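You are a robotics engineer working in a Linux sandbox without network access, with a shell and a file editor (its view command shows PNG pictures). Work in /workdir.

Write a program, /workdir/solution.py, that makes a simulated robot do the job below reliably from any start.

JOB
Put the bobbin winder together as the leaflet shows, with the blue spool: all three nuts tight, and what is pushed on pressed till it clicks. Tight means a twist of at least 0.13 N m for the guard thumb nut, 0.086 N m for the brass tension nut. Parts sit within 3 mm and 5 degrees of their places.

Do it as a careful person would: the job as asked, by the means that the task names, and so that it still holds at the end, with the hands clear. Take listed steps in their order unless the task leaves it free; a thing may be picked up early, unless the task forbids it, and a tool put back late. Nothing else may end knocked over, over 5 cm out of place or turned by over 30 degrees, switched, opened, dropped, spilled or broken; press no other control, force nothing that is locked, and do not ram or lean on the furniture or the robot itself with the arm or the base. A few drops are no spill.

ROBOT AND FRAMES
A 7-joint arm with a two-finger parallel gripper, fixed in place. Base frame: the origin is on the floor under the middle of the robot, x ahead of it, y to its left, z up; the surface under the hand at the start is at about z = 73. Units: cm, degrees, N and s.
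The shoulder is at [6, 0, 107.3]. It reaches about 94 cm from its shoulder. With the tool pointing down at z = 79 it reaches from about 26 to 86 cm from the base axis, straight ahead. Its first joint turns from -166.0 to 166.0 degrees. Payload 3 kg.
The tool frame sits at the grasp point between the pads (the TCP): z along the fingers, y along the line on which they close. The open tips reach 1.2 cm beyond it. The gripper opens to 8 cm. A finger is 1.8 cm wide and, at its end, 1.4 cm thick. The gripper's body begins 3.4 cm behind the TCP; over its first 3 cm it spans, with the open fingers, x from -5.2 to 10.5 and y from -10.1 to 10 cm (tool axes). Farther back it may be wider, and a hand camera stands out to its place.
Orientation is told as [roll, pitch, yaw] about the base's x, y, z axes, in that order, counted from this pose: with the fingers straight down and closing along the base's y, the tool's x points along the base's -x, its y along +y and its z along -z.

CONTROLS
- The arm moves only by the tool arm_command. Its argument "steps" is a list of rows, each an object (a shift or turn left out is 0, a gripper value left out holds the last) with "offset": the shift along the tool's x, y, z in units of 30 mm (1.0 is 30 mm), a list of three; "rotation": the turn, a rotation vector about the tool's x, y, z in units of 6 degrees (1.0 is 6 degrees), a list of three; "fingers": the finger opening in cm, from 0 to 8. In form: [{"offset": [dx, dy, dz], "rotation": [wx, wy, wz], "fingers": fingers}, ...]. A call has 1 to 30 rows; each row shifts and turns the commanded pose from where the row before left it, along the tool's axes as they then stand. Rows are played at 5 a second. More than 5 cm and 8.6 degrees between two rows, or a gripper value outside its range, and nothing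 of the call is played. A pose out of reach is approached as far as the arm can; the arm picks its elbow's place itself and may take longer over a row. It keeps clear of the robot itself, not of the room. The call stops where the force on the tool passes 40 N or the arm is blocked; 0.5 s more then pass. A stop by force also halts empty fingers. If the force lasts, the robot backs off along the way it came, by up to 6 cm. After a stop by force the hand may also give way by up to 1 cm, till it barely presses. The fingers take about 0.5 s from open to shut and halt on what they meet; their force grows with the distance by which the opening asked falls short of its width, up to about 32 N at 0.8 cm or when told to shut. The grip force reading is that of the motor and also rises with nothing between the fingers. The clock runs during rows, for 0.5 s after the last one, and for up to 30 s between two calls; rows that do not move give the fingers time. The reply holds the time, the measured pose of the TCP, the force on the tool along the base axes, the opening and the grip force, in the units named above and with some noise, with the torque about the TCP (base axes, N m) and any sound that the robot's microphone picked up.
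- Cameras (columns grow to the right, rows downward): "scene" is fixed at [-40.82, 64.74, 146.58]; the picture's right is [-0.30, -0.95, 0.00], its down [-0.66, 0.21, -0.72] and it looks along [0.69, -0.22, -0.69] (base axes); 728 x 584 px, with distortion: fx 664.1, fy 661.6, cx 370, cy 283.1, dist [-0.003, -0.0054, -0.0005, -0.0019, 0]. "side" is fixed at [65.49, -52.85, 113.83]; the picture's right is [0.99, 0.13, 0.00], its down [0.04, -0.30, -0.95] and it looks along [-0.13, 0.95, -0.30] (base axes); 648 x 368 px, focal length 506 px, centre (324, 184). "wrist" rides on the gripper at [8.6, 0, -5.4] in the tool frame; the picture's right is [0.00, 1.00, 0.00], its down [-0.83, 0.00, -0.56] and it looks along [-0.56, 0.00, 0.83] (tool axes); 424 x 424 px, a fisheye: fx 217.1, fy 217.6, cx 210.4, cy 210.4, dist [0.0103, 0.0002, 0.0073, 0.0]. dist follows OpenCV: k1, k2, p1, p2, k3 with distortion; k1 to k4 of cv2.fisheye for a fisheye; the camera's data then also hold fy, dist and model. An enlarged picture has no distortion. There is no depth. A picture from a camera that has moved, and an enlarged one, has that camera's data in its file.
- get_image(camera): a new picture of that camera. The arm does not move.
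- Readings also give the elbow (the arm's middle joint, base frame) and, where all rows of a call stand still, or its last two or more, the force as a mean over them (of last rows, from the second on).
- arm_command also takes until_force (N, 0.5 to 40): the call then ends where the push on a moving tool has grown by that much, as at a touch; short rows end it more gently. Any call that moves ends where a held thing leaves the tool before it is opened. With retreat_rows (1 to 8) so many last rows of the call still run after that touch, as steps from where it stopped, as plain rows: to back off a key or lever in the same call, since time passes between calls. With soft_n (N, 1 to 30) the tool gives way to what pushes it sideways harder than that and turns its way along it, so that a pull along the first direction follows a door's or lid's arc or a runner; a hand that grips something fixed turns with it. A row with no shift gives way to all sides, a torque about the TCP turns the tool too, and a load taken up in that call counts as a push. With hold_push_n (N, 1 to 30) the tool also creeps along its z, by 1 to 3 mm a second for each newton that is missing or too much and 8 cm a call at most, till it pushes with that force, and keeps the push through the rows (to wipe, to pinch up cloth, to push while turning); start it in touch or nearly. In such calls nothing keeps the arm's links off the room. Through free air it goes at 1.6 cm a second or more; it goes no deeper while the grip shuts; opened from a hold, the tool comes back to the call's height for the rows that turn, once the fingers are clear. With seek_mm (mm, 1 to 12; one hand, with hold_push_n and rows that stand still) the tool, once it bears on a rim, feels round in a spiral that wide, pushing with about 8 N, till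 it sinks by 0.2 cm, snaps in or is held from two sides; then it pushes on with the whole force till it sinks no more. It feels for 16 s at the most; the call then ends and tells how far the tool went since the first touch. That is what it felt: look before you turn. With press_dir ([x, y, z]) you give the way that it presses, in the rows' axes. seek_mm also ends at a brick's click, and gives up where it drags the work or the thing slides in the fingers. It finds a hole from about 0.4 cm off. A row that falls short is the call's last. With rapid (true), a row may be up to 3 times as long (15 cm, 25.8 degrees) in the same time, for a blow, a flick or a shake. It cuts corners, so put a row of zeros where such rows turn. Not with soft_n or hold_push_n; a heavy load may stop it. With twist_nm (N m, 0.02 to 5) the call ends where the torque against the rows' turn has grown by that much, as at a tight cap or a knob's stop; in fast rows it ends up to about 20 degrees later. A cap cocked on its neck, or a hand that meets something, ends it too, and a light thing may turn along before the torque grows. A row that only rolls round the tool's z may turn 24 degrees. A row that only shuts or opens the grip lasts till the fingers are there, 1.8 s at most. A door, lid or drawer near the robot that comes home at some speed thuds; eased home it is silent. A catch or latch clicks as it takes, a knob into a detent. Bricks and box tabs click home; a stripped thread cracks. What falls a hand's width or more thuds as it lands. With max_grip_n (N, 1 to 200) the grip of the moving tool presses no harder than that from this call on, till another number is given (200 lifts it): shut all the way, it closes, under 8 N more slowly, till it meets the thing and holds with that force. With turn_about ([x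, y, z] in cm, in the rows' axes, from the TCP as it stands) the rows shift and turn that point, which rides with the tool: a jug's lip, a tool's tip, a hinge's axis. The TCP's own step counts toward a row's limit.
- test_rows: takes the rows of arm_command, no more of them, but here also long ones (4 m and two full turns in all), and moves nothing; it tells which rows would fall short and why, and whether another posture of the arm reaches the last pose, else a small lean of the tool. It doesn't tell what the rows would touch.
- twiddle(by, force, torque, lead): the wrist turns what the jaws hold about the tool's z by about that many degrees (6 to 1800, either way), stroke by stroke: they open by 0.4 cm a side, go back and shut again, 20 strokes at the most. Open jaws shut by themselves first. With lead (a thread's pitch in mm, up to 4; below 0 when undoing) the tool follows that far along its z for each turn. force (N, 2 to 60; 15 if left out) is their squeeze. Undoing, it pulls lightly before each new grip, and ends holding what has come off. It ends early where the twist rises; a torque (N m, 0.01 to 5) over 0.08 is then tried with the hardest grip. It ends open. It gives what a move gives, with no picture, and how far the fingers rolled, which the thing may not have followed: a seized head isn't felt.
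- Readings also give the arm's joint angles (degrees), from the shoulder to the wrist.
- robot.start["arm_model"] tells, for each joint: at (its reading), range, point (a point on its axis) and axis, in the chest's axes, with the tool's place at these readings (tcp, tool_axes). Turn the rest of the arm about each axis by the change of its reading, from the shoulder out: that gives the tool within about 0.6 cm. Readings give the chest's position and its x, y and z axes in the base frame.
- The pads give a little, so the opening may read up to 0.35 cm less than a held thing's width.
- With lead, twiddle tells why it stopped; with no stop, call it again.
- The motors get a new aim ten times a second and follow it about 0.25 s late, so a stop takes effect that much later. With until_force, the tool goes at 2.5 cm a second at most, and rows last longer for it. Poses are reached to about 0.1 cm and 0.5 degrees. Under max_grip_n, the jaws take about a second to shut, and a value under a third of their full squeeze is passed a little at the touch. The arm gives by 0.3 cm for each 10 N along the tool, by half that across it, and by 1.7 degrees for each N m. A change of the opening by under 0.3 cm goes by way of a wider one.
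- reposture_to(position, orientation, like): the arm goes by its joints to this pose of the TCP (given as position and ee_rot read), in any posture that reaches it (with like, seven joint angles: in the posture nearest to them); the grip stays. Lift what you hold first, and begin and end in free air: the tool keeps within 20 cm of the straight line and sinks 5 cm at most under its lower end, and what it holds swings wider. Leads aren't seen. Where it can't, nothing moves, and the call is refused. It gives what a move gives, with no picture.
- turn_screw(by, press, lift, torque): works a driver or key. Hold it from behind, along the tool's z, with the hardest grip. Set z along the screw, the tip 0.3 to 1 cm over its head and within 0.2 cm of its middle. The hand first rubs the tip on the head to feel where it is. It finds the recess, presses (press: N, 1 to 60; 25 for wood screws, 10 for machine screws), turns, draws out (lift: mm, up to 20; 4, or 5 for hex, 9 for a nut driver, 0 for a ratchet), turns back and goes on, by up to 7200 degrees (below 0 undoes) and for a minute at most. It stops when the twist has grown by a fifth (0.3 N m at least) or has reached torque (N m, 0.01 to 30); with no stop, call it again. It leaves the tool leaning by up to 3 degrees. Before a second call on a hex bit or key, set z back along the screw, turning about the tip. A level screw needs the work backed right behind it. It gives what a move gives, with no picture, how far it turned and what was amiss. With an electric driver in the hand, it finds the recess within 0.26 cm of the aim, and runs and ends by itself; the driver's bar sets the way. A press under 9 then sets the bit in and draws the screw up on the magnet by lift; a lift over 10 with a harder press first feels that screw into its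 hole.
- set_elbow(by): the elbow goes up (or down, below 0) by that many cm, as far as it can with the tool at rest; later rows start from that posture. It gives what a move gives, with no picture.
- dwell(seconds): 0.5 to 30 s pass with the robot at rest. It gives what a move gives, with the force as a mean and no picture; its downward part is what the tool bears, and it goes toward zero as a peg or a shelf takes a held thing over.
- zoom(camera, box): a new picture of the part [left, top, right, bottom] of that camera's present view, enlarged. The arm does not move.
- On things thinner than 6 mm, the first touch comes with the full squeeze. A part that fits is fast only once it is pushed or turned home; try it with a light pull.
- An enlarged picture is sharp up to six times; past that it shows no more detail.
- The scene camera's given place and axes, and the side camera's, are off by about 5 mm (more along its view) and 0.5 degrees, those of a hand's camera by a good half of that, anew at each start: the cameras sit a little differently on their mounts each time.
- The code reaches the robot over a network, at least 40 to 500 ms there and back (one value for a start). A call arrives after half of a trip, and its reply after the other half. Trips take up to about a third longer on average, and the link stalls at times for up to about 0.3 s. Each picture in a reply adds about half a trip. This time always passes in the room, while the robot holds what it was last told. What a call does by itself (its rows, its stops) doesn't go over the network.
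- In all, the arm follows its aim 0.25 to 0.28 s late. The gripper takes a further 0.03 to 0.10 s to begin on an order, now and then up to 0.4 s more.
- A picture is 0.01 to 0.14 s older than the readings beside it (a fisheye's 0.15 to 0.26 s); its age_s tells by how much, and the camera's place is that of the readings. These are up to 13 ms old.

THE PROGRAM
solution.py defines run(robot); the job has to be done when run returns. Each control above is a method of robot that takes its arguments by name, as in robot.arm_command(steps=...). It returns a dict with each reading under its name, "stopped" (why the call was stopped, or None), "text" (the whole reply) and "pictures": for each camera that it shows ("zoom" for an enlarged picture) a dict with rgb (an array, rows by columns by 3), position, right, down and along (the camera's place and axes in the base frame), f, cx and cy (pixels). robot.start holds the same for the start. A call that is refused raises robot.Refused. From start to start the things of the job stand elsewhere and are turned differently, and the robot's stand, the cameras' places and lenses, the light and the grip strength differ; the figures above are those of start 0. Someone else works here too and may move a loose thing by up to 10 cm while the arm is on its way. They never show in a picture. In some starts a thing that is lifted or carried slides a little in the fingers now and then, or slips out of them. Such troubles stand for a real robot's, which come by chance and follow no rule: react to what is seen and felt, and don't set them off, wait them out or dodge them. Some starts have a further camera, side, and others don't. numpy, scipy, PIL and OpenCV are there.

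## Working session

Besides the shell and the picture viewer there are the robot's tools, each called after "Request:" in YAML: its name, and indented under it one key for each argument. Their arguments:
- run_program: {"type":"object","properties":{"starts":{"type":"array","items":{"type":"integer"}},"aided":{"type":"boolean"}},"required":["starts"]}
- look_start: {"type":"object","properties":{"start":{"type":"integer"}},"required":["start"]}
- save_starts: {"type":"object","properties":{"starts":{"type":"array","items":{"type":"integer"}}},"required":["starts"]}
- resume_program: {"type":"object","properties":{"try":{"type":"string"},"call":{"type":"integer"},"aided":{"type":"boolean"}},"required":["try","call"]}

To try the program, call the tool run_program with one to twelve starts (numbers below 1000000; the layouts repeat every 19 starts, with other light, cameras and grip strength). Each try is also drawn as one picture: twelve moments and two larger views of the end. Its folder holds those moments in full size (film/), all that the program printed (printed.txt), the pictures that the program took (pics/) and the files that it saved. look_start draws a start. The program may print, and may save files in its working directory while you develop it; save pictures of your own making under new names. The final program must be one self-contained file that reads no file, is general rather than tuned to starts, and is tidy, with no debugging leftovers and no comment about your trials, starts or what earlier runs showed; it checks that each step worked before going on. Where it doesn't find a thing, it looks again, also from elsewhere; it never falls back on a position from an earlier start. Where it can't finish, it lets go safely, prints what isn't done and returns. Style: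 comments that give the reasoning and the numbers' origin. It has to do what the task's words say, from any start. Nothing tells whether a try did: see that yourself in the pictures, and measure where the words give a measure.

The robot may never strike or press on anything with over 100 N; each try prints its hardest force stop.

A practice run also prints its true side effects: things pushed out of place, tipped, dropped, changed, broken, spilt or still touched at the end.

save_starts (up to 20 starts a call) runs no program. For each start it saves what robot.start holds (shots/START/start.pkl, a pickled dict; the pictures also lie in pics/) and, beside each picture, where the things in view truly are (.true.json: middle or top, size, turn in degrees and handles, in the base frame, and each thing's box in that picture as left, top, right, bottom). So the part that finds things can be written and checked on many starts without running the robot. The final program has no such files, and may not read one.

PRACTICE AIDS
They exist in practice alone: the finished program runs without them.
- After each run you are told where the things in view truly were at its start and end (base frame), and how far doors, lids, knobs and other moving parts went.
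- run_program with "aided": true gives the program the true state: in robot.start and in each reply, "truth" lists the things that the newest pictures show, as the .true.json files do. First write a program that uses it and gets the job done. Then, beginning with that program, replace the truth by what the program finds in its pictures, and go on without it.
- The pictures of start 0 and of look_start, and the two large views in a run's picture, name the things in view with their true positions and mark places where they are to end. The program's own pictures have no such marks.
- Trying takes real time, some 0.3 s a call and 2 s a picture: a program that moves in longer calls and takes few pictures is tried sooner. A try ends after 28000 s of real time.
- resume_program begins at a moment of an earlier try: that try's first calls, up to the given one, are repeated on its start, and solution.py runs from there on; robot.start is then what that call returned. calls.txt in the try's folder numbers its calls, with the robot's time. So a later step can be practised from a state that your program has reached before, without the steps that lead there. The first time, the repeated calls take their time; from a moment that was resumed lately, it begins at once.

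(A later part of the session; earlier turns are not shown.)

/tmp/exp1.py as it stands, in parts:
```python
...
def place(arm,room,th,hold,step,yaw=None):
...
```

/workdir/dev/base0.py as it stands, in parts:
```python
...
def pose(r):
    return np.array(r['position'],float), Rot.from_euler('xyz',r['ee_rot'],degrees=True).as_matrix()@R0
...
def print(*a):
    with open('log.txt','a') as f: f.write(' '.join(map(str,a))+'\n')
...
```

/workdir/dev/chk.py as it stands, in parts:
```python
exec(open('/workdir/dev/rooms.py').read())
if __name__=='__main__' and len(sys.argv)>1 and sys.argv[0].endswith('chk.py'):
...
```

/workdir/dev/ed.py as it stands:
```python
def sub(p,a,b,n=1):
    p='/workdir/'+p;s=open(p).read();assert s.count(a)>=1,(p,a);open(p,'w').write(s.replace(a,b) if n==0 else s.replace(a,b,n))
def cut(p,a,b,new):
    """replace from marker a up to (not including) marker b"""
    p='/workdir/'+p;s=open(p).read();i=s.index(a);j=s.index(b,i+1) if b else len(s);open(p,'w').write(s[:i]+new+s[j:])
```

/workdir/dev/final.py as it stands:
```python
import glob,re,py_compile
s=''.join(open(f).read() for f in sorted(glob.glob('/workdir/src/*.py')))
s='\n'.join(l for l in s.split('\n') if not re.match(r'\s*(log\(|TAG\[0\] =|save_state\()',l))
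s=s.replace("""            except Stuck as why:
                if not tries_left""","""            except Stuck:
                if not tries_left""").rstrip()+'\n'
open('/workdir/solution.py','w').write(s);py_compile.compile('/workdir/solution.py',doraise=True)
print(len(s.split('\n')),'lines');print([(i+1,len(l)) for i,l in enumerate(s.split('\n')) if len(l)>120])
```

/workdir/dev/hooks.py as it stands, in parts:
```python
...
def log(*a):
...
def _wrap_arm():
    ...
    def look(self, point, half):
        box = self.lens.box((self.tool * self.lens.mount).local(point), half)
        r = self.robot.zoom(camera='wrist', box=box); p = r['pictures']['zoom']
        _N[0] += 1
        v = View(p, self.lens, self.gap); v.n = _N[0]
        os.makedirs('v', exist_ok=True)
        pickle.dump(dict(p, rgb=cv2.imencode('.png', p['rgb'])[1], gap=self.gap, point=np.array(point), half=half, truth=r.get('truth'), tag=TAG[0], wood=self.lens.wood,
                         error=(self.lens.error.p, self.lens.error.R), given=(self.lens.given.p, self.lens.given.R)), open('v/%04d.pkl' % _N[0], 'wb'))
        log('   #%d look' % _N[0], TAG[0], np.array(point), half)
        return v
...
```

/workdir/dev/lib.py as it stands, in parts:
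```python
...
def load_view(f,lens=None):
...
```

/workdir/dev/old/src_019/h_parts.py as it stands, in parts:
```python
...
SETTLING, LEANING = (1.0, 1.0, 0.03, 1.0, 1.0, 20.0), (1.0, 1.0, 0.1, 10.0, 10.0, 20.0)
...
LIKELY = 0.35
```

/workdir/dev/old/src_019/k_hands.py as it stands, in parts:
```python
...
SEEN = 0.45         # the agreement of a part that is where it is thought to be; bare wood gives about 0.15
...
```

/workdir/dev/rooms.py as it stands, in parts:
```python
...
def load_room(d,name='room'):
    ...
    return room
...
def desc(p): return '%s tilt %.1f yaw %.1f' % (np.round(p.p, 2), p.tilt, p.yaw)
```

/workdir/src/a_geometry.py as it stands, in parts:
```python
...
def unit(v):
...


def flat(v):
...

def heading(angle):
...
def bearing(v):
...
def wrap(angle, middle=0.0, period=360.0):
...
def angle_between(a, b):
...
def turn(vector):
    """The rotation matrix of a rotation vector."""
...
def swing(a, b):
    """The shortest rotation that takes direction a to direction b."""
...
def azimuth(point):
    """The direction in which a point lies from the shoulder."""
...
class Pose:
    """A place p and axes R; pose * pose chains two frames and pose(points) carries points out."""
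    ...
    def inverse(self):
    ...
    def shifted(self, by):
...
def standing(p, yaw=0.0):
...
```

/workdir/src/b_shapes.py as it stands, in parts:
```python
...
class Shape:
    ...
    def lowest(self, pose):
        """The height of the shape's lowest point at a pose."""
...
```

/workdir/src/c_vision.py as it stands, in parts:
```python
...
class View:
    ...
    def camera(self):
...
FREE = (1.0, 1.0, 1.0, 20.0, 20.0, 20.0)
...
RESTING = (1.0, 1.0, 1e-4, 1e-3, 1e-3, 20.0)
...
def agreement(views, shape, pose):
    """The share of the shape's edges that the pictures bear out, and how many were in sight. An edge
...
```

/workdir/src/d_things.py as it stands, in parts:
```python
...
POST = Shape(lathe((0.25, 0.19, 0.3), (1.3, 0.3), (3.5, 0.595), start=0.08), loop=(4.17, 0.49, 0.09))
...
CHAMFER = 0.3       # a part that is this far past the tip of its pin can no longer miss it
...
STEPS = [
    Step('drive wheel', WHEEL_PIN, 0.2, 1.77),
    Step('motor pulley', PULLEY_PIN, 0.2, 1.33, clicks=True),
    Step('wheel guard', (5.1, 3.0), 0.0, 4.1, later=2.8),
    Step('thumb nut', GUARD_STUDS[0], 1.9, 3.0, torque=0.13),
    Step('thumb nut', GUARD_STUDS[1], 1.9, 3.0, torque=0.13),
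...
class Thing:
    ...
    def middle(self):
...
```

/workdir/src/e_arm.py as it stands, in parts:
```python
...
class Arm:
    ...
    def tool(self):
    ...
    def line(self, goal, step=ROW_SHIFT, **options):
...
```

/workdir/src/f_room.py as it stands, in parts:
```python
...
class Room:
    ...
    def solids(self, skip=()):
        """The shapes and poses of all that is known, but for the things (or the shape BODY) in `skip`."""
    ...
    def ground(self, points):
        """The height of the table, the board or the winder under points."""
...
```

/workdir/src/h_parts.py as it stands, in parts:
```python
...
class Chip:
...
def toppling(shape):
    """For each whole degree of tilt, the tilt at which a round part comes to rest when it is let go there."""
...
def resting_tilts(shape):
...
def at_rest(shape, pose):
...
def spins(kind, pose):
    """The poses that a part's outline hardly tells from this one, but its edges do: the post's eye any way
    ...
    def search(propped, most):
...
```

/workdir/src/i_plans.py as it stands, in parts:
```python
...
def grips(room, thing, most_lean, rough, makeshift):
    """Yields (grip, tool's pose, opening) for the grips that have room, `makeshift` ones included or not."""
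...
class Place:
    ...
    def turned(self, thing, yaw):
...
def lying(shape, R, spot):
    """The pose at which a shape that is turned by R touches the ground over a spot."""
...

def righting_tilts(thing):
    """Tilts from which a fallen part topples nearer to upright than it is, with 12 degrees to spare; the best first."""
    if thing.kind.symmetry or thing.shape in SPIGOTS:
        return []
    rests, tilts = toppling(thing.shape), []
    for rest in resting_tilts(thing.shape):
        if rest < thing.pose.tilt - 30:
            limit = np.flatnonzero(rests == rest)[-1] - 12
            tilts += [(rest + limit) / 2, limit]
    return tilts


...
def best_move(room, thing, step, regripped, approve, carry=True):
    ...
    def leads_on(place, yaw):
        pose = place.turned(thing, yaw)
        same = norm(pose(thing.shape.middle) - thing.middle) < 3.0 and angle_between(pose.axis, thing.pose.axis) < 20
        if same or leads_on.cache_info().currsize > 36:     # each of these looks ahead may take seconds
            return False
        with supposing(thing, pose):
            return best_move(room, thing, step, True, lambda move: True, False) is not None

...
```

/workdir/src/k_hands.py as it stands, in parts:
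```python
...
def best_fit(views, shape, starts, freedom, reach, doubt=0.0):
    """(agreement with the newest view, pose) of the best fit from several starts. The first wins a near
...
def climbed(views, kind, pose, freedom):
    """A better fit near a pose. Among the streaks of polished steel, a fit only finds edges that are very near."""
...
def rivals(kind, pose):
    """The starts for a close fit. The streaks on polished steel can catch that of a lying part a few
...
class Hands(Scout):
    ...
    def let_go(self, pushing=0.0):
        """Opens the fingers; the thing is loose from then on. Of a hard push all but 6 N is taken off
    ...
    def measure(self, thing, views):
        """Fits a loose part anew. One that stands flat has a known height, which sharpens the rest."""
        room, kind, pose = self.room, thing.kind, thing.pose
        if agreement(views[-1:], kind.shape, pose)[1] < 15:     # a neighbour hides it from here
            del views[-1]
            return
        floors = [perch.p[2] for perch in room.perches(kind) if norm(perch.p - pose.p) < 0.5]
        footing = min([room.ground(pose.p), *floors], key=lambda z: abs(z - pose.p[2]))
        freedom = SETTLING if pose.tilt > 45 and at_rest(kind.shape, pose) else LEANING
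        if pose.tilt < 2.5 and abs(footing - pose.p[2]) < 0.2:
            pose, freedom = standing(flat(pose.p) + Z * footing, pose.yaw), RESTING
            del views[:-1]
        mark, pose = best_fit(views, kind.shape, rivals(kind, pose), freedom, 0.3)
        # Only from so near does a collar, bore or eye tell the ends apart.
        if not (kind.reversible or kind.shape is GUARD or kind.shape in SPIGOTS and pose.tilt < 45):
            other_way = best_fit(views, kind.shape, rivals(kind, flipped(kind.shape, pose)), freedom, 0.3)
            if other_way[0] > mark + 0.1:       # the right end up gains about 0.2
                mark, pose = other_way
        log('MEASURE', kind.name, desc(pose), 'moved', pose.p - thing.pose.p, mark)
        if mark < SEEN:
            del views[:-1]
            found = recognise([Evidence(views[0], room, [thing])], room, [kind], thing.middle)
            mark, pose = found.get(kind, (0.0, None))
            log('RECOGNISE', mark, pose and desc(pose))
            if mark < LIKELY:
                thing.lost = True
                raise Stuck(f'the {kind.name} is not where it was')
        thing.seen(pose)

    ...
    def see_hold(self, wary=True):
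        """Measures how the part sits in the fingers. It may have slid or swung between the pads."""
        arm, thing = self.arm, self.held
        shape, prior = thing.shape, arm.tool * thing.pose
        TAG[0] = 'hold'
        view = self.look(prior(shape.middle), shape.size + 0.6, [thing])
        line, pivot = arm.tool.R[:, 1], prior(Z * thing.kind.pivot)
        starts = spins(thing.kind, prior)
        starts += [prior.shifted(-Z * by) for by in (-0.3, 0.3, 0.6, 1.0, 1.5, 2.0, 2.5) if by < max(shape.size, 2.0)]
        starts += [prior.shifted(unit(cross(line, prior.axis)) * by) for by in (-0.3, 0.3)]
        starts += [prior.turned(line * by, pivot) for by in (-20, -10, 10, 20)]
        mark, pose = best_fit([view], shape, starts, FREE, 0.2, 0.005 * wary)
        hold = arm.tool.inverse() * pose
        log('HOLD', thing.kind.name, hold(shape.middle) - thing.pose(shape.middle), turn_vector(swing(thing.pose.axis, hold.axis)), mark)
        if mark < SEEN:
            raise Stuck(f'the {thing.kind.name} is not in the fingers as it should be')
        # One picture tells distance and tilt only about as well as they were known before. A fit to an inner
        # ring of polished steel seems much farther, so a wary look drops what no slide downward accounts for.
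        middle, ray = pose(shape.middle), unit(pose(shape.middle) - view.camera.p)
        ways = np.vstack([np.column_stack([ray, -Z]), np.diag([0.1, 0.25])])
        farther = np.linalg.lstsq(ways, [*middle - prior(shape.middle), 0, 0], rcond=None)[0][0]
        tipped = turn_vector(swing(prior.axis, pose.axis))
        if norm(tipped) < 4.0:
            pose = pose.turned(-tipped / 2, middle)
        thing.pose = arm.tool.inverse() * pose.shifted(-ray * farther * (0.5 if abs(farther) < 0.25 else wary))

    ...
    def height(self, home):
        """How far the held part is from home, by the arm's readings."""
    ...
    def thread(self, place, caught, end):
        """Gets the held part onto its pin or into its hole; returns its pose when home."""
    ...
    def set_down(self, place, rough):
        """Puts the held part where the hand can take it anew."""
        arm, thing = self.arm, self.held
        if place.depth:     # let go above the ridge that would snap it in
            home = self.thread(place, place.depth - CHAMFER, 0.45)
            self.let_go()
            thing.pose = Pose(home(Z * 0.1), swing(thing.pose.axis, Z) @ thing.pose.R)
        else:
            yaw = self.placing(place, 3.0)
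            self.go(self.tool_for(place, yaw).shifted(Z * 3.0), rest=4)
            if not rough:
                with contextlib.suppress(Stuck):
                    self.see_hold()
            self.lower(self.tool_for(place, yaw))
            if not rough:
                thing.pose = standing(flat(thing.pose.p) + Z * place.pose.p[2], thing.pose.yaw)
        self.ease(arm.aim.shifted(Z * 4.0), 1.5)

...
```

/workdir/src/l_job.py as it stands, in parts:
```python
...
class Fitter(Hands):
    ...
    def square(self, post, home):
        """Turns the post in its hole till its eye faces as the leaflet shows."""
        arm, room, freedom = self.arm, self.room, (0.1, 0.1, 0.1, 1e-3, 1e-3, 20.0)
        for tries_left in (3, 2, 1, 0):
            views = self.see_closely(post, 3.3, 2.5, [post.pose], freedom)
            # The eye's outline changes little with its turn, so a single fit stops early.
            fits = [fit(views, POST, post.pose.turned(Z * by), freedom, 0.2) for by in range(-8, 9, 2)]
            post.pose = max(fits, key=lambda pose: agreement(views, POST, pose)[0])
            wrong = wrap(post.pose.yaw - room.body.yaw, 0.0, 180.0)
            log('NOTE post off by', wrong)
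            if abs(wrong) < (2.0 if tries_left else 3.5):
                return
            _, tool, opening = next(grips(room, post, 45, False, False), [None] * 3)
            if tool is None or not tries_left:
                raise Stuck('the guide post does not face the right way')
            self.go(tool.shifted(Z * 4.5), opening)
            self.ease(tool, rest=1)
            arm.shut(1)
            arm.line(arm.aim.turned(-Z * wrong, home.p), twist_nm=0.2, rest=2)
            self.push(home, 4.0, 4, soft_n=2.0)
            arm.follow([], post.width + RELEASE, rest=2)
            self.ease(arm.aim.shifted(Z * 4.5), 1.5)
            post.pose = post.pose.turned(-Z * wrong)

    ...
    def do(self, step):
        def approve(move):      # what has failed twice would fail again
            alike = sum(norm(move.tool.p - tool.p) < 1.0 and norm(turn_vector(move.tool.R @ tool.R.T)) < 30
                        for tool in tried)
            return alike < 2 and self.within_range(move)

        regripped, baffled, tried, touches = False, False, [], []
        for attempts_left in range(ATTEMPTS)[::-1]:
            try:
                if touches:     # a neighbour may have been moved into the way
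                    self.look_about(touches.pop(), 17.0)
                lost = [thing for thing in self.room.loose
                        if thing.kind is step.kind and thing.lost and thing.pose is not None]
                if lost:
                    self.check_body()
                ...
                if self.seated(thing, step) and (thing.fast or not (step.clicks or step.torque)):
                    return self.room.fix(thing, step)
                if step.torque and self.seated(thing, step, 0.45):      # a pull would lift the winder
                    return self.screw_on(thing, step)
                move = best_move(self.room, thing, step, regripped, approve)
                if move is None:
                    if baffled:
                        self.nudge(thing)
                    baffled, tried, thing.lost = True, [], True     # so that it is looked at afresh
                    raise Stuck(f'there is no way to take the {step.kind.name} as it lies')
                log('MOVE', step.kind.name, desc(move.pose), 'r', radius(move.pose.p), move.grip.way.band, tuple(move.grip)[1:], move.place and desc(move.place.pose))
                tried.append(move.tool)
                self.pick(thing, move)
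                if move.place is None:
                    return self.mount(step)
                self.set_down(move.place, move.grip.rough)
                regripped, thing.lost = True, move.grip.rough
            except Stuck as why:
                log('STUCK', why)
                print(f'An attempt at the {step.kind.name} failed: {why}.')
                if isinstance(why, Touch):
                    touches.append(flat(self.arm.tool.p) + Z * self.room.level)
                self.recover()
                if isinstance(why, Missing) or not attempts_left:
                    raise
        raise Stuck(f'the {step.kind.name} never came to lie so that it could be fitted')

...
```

```bash
cd /workdir; grep -n "^RESTING\|^FREE\|^SETTLING\|^LEANING\|^SEEN\|^LIKELY\|SEEN, \|LIKELY, " src/[a-h]*.py | cut -c1-170; grep -n -A22 "^def toppling" src/*.py | cut -d- -f3- | cut -c1-130; grep -n -A7 "^def resting_tilts\|^def at_rest\|^def spins" src/*.py | cut -d- -f3- | cut -c1-130
cat > /tmp/t6.py <<'EOF'
exec(open('/workdir/dev/rooms.py').read())
import re
kind=STEPS[5].kind
for f in sorted(glob.glob('/workdir/runs/03[1-6]_*/log.txt')):
    L=open(f).read().splitlines();lean=None
    for i,l in enumerate(L):
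        if l.startswith('MOVE'): lean=l.split('), ')[1][:3] if 'guide post' in l else None
        m=re.search(r'#(\d+) look hold \[(.*?)\]',l)
        if m and lean in('-53','-62','-45'):
            try: v=load_view(f.replace('log.txt','v/%04d.pkl'%int(m[1])))
            except FileNotFoundError: continue
            v.blockers=[];mid=np.array(m[2].split(),float)
            prior=standing(mid-Z*POST.middle[2],0.);out=''
            for dz in (0,0.5,1,2):
                ray=unit(mid-v.camera.p);st=prior.shifted(Z*dz)
                mark,p=best_fit([v],POST,spins(kind,st),RESTING,0.2)
                out+=' | %.2f %s'%(mark,(p.p-st.p).round(2)[:2])
            print(f[14:26],lean,'%.0f'%angle_between(ray,-Z),out)
EOF
python3 /tmp/t6.py
```

```text
src/c_vision.py:209:FREE = (1.0, 1.0, 1.0, 20.0, 20.0, 20.0)
src/c_vision.py:210:LEANING = (1.0, 1.0, 0.1, 10.0, 10.0, 20.0)
src/c_vision.py:211:SETTLING = (1.0, 1.0, 0.03, 1.0, 1.0, 20.0)
src/c_vision.py:212:RESTING = (1.0, 1.0, 1e-4, 1e-3, 1e-3, 20.0)
src/c_vision.py:214:SEEN = 0.45         # the agreement or likeness of a part that is where it is thought to be; bare wood gives about 0.15
src/c_vision.py:215:LIKELY = 0.35       # that of one that is partly hidden, but now and then of a board's edge too
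src/h_parts.py:131:def toppling(shape):
    """For each whole degree of tilt, the tilt at which a round part comes to rest when it is let go there."""
    z0, z1, r0, r1 = shape.pieces[:, 2:].T
    z = np.concatenate([z0, z1]) - np.average((z0 + z1) / 2, weights=(z1 - z0) * (r0 + r1) ** 2)
    angles = np.radians(np.arange(181))[:, None]
    heights = (np.concatenate([r0, r1]) * np.sin(angles) - z * np.cos(angles)).max(1)      # of its centre of mass
    lower = np.array([min(range(max(tilt - 4, 0), min(tilt + 5, 181)), key=heights.__getitem__) for tilt in range(181)])
    for _ in range(8):
        lower = lower[lower]
    return lower


def resting_tilts(shape):
    if len(shape.boxes):
        return [0, 180]
    return sorted({0} | {tilt for tilt, count in collections.Counter(toppling(shape).tolist()).items() if count > 12})


TIPPINGS = np.array([turn(slope * heading(a)) for slope in (0, 3, 5, 7, 10, 14, 19, 25, 32) for a in range(0, 360, 15)])


def settled(room, shape, pose):
    """Tips an upright part the way that brings its middle lowest, as when one side is up on a board's edge."""
src/h_parts.py:143:def resting_tilts(shape):
    if len(shape.boxes):
        return [0, 180]
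    return sorted({0} | {tilt for tilt, count in collections.Counter(toppling(shape).tolist()).items() if count > 12})


TIPPINGS = np.array([turn(slope * heading(a)) for slope in (0, 3, 5, 7, 10, 14, 19, 25, 32) for a in range(0, 360, 15)])


src/h_parts.py:187:def at_rest(shape, pose):
    return any(abs(pose.tilt - tilt) <= 2 for tilt in resting_tilts(shape))


def oddness(room, kind, pose):
    """What speaks against a pose: a squat part seldom leaves its foot, and none floats, sinks into the
    ground or stands where a peg or socket does."""
    if any(norm(perch.p - pose.p) < 0.5 for perch in room.perches(kind) + room.pins(kind)):

src/h_parts.py:204:def spins(kind, pose):
    """The poses that a part's outline hardly tells from this one, but its edges do: the post's eye any way
    round; the guard end for end, and slid by as much as takes its large hole for the same."""
    if kind.symmetry == 1:
        return [pose.shifted(pose.R[:, 0] * slid).turned(pose.axis * by)
                for by in (0, 180) for slid in (0, -1, 1, -2, 2)]
    return [pose.turned(pose.axis * by) for by in range(0, 180, 30 if kind.symmetry else 180)]

031_start138 -62 11  | 0.56 [0.05 0.02] | 0.58 [-0.02 -0.  ] | 0.53 [-0.02 -0.  ] | 0.32 [-0.02 -0.01]
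031_start140 -62 10  | 0.55 [-0.01  0.06] | 0.47 [0.02 0.02] | 0.46 [0.07 0.  ] | 0.26 [0.06 0.02]
031_start140 -62 10  | 0.51 [-0.02  0.01] | 0.52 [-0.02  0.  ] | 0.49 [ 0.08 -0.01] | 0.34 [0.07 0.01]
031_start141 -62 9  | 0.57 [-0.   -0.02] | 0.54 [ 0.01 -0.04] | 0.48 [-0.02 -0.  ] | 0.30 [0.03 0.  ]
031_start142 -62 8  | 0.65 [0.04 0.03] | 0.50 [-0.02  0.02] | 0.42 [-0.07  0.05] | 0.30 [-0.09  0.05]
031_start143 -62 10  | 0.69 [ 0.04 -0.07] | 0.65 [-0.    0.01] | 0.43 [-0.01 -0.05] | 0.29 [-0.01  0.01]
033_start149 -62 8  | 0.57 [0.03 0.01] | 0.59 [-0.01 -0.03] | 0.53 [0.03 0.02] | 0.39 [-0.01  0.03]
033_start150 -62 9  | 0.59 [0.02 0.  ] | 0.60 [ 0.03 -0.01] | 0.50 [0.02 0.02] | 0.32 [ 0.02 -0.02]
033_start154 -62 9  | 0.68 [0.02 0.02] | 0.51 [-0.01  0.  ] | 0.48 [0.03 0.04] | 0.31 [0.06 0.03]
033_start156 -62 9  | 0.42 [0.02 0.04] | 0.62 [0.04 0.02] | 0.54 [ 0.   -0.04] | 0.38 [ 0.01 -0.01]
033_start157 -62 11  | 0.53 [ 0.02 -0.03] | 0.58 [ 0.02 -0.02] | 0.48 [-0.03 -0.02] | 0.31 [-0.01  0.01]
034_start163 -53 1  | 0.67 [-0.02  0.01] | 0.64 [0.01 0.03] | 0.55 [-0.03 -0.02] | 0.46 [-0.  0.]
034_start182 -53 1  | 0.77 [-0.01 -0.02] | 0.73 [-0.01 -0.02] | 0.72 [0.06 0.02] | 0.54 [-0.02 -0.04]
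035_start144 -53 2  | 0.46 [ 0.09 -0.02] | 0.52 [ 0.01 -0.03] | 0.46 [0.01 0.01] | 0.37 [-0.03  0.02]
035_start201 -53 2  | 0.68 [ 0.03 -0.05] | 0.46 [ 0.04 -0.03] | 0.44 [-0.    0.02] | 0.37 [0.02 0.05]
035_start220 -53 2  | 0.49 [ 0.01 -0.02] | 0.49 [ 0.02 -0.01] | 0.48 [-0.02 -0.04] | 0.35 [ 0.06 -0.02]
035_start220 -53 3  | 0.70 [-0.01  0.04] | 0.73 [-0.02  0.04] | 0.74 [ 0.05 -0.01] | 0.52 [-0.03  0.04]
036_start201 -53 3  | 0.70 [-0.01 -0.06] | 0.57 [ 0.04 -0.05] | 0.52 [ 0.04 -0.02] | 0.41 [-0.01  0.03]
```

```bash
cd /workdir; cat > /tmp/t7.py <<'EOF'
exec(open('/workdir/dev/rooms.py').read())
import time
room=load_room('036_start201','room5');step=STEPS[5]
th=next(t for t in room.loose if t.kind is step.kind)
ax=heading(-16.5)*np.sin(np.radians(114.6))+Z*np.cos(np.radians(114.6))
th.pose=Pose([63.55,46.71,79.28],swing(Z,ax))
print(desc(th.pose),th.middle,resting_tilts(POST),toppling(POST)[114])
print([tuple(g)[2:] for g,_,_ in itertools.islice(grips(room,th,53,True,True),6)])
bm=best_move
def best_move(room,thing,step,re,ap,carry=True):
    t=time.time();r=bm(room,thing,step,re,ap,carry)
    if not carry: print('  ahead',thing.middle.round(1),'tilt %.0f'%thing.pose.tilt,'axis rel',round(wrap(bearing(thing.pose.axis)-azimuth(thing.middle))),r is not None,'%.2fs'%(time.time()-t))
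    return r
t=time.time();m=best_move(room,th,step,True,lambda m:True);print(m and (m.grip[1:],desc(m.place.pose)),time.time()-t)
EOF
python3 /tmp/t7.py | awk 'NR<12 || /^None|^\(/' ; awk '/^STEP 5 /{s=1} s' runs/036_start201/log.txt | grep "^SEED" | awk -F"[][]" '{split($2,a," "); if ((a[1]-65.5)^2+(a[2]-46.3)^2<9) print}' | head -20; grep -h -A12 "^PUSH 4.0 0.08\|^PUSH 4.0 0.13" runs/033_start149/log.txt | grep -i "snap\|pop" | cut -c1-200 | head
```

```text
[63.55 46.71 79.28] tilt 114.6 yaw 128.1 [65.655 46.086 78.275] [0, 90, 180] 90
[(np.float64(-106.5), -7, 0, 0, 0), (np.float64(-106.5), 0, 0, 0, 0), (np.float64(73.5), 0, 0, 0, 0), (np.float64(73.5), 7, 0, 0, 0), (np.float64(-106.5), -15, 0, 0, 0), (np.float64(-106.5), -25, 0, 0, 0)]
  ahead [49.7 37.7 74.3] tilt 115 axis rel -150 False 0.02s
  ahead [49.7 37.7 74.3] tilt 115 axis rel -30 False 0.05s
  ahead [49.7 37.7 74.3] tilt 115 axis rel -15 False 0.03s
  ahead [49.7 37.7 74.3] tilt 115 axis rel 15 False 0.05s
  ahead [54.  30.6 74.3] tilt 115 axis rel 180 False 0.01s
  ahead [54.  30.6 74.3] tilt 115 axis rel -165 False 0.01s
  ahead [54.  30.6 74.3] tilt 115 axis rel 165 False 0.02s
  ahead [54.  30.6 74.3] tilt 115 axis rel -150 False 0.01s
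  ahead [45.5 41.9 74.3] tilt 115 axis rel -180 False 0.02s
None 20.747079610824585
SEED [65.57 46.18 77.75] 0.7 [('guide post', 0.38, 59)]
SEED [65.57 46.18 77.75] 0.7 [('guide post', 0.38, 90)]
SEED [65.24 46.18 77.75] 0.9 [('guide post', 0.33, 89)]
SEED [65.24 46.18 77.75] 0.9 [('guide post', 0.41, 102)]
SEED [65.24 45.58 77.75] 0.7 [('guide post', 0.35, 90)]
SEED [65.24 45.58 77.75] 0.7 [('guide post', 0.37, 89)]
SEED [65.26 45.88 77.75] 0.7 [('guide post', 0.38, 89)]
SEED [65.26 45.88 77.75] 0.7 [('guide post', 0.42, 126)]
SEED [65.27 46.46 77.75] 0.7 [('guide post', 0.51, 114)]
SEED [65.27 46.46 77.75] 0.7 [('guide post', 0.51, 114)]
```

```bash
cd /workdir; cat > /tmp/e.py <<'EOF'
exec(open('/workdir/dev/ed.py').read())
sub('src/k_hands.py','''        line, pivot = arm.tool.R[:, 1], prior(Z * thing.kind.pivot)
        starts = spins(thing.kind, prior)
''','''        line, pivot = arm.tool.R[:, 1], prior(Z * thing.kind.pivot)
        starts = spins(thing.kind, prior)
        # Seen from its end, the post shows neither tilt nor slide, and the bright ring on its top mimics both.
        if shape is POST and angle_between(view.camera.p - pivot, prior.axis) < 20:
            mark, pose = best_fit([view], shape, starts, RESTING, 0.2)
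            log('HOLD end on', pose.p - prior.p, mark)
            if mark > (LIKELY if wary else SEEN):
                thing.pose = arm.tool.inverse() * pose
                return
''')
sub('src/k_hands.py','''            home = self.thread(place, place.depth - CHAMFER, 0.45)
            self.let_go()
''','''            home = self.thread(place, place.depth - CHAMFER, 0.45)
            if not arm.reading['stopped'] and arm.reading['ft_force'][2] < 2.0:     # it may hang higher than it seems
                arm.line(arm.aim.shifted(-Z * 1.7), 0.06, until_force=2.0, soft_n=2.0)
                log('SLIDE on', self.height(home))
            self.let_go()
''')
sub('src/k_hands.py',"        if place.depth:     # let go above the ridge that would snap it in","        if place.depth:     # too gently to snap it in")
sub('src/i_plans.py','''def righting_tilts(thing):''','''def toppled(shape, pose):
    """How a part comes to rest that is let go on open ground."""
    if len(shape.boxes) or at_rest(shape, pose):
        return pose
    tipping = turn(heading(bearing(pose.axis) + 90) * (toppling(shape)[round(pose.tilt)] - pose.tilt))
    return lying(shape, tipping @ pose.R, flat(pose(shape.middle)) + Z * shape.lowest(pose))


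def righting_tilts(thing):''')
sub('src/i_plans.py','''        pose = place.turned(thing, yaw)
        same =''','''        pose = toppled(thing.shape, place.turned(thing, yaw))
        same =''')
sub('src/l_job.py',"regripped, baffled, tried, touches = False, False, [], []","regripped, baffled, tried, touches = False, 0, [], []")
sub('src/l_job.py',"baffled, tried, thing.lost = True, [], True     # so","baffled, tried, thing.lost = baffled + 1, [], True      # so")
sub('src/l_job.py',"if isinstance(why, Missing) or not attempts_left:","if isinstance(why, Missing) or baffled > 5 or not attempts_left:")
EOF
python3 /tmp/e.py; dev/build.sh dev/hooks.py; python3 /tmp/t7.py | awk 'NR<12 || /^None|^\(/'; grep -n -B1 "^def toppling" src/h_parts.py; cat > /tmp/t8.py <<'EOF'
exec(open('/workdir/dev/rooms.py').read())
import time
room=load_room('036_start201','room5');kind=STEPS[5].kind
th=next(t for t in room.loose if t.kind is kind)
for n in (463,468,474):
    v=load_view('/workdir/runs/036_start201/v/%04d.pkl'%n);v.blockers=room.solids([th])
    for p,b,tl in (([67.07,46.12,77.85],168.5,90),([63.92,46.35,79.98],-15.4,128.8),([63.3,46.7,77.85],-15,90),([63.55,46.71,79.28],-16.5,114.6)):
        ax=heading(b)*np.sin(np.radians(tl))+Z*np.cos(np.radians(tl));st=Pose(p,swing(Z,ax))
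        t=time.time();m,a=best_fit([v],POST,rivals(kind,st),LEANING,0.3);q=climbed([v],kind,a,FREE)
        print(n,tl,'%.2f'%m,a(POST.middle).round(1),'%.0f'%a.tilt,'| %.2f'%agreement([v],POST,q)[0],q(POST.middle).round(1),'%.0f'%q.tilt,'%.1fs'%(time.time()-t))
EOF
python3 /tmp/t8.py
```

```text
2804 solution.py
[63.55 46.71 79.28] tilt 114.6 yaw 128.1 [65.655 46.086 78.275] [0, 90, 180] 90
[(np.float64(-106.5), -7, 0, 0, 0), (np.float64(-106.5), 0, 0, 0, 0), (np.float64(73.5), 0, 0, 0, 0), (np.float64(73.5), 7, 0, 0, 0), (np.float64(-106.5), -15, 0, 0, 0), (np.float64(-106.5), -25, 0, 0, 0)]
  ahead [49.7 37.7 73.6] tilt 90 axis rel -150 False 0.06s
  ahead [49.7 37.7 73.6] tilt 90 axis rel -30 False 0.10s
  ahead [49.7 37.7 73.6] tilt 90 axis rel -15 False 0.08s
  ahead [49.7 37.7 73.6] tilt 90 axis rel 15 False 0.11s
  ahead [54.  30.6 73.6] tilt 90 axis rel 180 True 0.12s
((True, np.float64(-106.5), -7, 0, 0, 0), '[55.81 31.77 75.26] tilt 114.6 yaw -2.9') 0.7580826282501221
130-@functools.cache
131:def toppling(shape):
463 90 0.39 [64.7 46.6 77.9] 89 | 0.43 [64.7 46.4 78.3] 94 0.6s
463 128.8 0.60 [65.7 46.  78.4] 129 | 0.79 [65.6 46.1 78.4] 116 0.6s
463 90 0.55 [65.6 46.2 77.8] 101 | 0.80 [65.6 46.1 78.4] 116 0.6s
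463 114.6 0.80 [65.6 46.1 78.3] 115 | 0.80 [65.6 46.1 78.4] 116 0.6s
468 90 0.45 [64.6 46.5 77.9] 96 | 0.43 [64.5 46.5 78.1] 93 0.6s
468 128.8 0.61 [65.8 46.1 78.4] 128 | 0.63 [65.8 46.1 78.2] 125 0.6s
468 90 0.50 [65.6 46.2 77.9] 99 | 0.51 [65.5 46.2 78.1] 102 0.6s
468 114.6 0.84 [65.7 46.2 78.3] 114 | 0.82 [65.7 46.2 78.3] 115 0.6s
474 90 0.45 [64.9 46.6 77.9] 89 | 0.50 [65.2 46.6 77.7] 82 0.6s
474 128.8 0.61 [65.7 46.  78.4] 127 | 0.64 [65.8 46.  78.3] 126 0.6s
474 90 0.40 [65.7 46.2 77.8] 99 | 0.83 [65.6 46.1 78.4] 115 0.6s
474 114.6 0.84 [65.7 46.1 78.3] 114 | 0.84 [65.6 46.1 78.4] 115 0.6s
```

```bash
cd /workdir; cat > /tmp/e.py <<'EOF'
exec(open('/workdir/dev/ed.py').read())
sub('src/k_hands.py','''        log('MEASURE', kind.name''','''        if mark < 0.65 and pose.tilt > 45 and thing.middle[2] > room.body.p[2]:     # it may lean on a fitting
            propped = best_fit(views, kind.shape, [climbed(views, kind, pose, FREE)], FREE, 0.2)
            if propped[0] > mark + 0.15:
                mark, pose = propped
        log('MEASURE', kind.name''')
EOF
python3 /tmp/e.py; cp -r src dev/old/src_037; python3 dev/final.py; python3 -m pyflakes solution.py 2>&1 | head; python3 -c "import ast;ast.parse(open('solution.py').read())"; grep -n "log(\|TAG\|save_state\|desc(\|open(\|pickle" solution.py; wc -l solution.py; head -50 solution.py; grep -n -B3 -A8 "may hang higher" solution.py
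```

```text
2721 lines
[]
python3.13: No module named pyflakes
361:        level, ground = np.log(self.smooth.mean(2) + DARK), np.float32(ground)
375:        plain = face & (off < 0.08) & (np.abs(np.log(level / np.median(level[face]))) < 0.5)
454:    r, g, b = np.moveaxis(np.log(rgb + DARK / 2), -1, 0)
2720 solution.py
"""Puts the bobbin winder together as its leaflet shows.

Everything is found with the wrist camera, by fitting simple shapes to the edges in enlarged pictures.
The arm first surveys the table and calibrates that camera on the winder's body. Then, for each of
the leaflet's steps, it plans a grip that has room both at the part and at its seat (setting the part
down for a better grip where there is none), measures the part in the fingers and its pin from one
stance, slides it on with a yielding wrist, presses it till it clicks or screws it tight, and looks
whether it sits. After a failed attempt the part is sought anew and the step is done again.
"""

import collections
import contextlib
import functools
import itertools

import cv2
import numpy as np
from scipy.optimize import linear_sum_assignment
from scipy.spatial.transform import Rotation

cv2.setNumThreads(1)

# ----------------------------------------------------------------------------------------------
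# Geometry. Lengths are in cm and angles in degrees throughout.
# ----------------------------------------------------------------------------------------------

X, Y, Z = np.eye(3)
SHOULDER = np.array([6.0, 0.0, 107.3])
TOOL_DOWN = np.diag([-1.0, 1.0, -1.0])      # the tool's axes at roll = pitch = yaw = 0


def norm(v):
    return float(np.linalg.norm(v))


def unit(v):
    return np.asarray(v, float) / max(norm(v), 1e-12)


def flat(v):
    return np.asarray(v, float) * (1, 1, 0)


def heading(angle):
    return np.array([np.cos(np.radians(angle)), np.sin(np.radians(angle)), 0.0])


def bearing(v):
    return float(np.degrees(np.arctan2(v[1], v[0])))

2376-        arm, thing = self.arm, self.held
2377-        if place.depth:     # too gently to snap it in
2378-            home = self.thread(place, place.depth - CHAMFER, 0.45)
2379:            if not arm.reading['stopped'] and arm.reading['ft_force'][2] < 2.0:     # it may hang higher than it seems
2380-                arm.line(arm.aim.shifted(-Z * 1.7), 0.06, until_force=2.0, soft_n=2.0)
2381-            self.let_go()
2382-            thing.pose = Pose(home(Z * 0.1), swing(thing.pose.axis, Z) @ thing.pose.R)
2383-        else:
2384-            yaw = self.placing(place, 3.0)
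2385-            self.go(self.tool_for(place, yaw).shifted(Z * 3.0), rest=4)
2386-            if not rough:
2387-                with contextlib.suppress(Stuck):
```

```bash
cd /workdir; cat > dev/undef.py <<'EOF'
import symtable,builtins,sys
src=open('/workdir/solution.py').read();ns={};exec(compile(src,'solution.py','exec'),ns)
used=set()
def walk(t):
    for s in t.get_symbols():
        if s.is_referenced():
            used.add(s.get_name())
            if s.is_global() and s.get_name() not in ns and not hasattr(builtins,s.get_name()): print('UNDEFINED',t.get_name(),s.get_name())
    for c in t.get_children(): walk(c)
walk(symtable.symtable(src,'solution.py','exec'))
print('unused:',[n for n in ns if n not in used and not n.startswith('__')])
EOF
python3 dev/undef.py; cp solution.py dev/old/final_037.py
```

```text
UNDEFINED top peg
UNDEFINED top piece
UNDEFINED top kind
UNDEFINED top slope
UNDEFINED top a
unused: []
```

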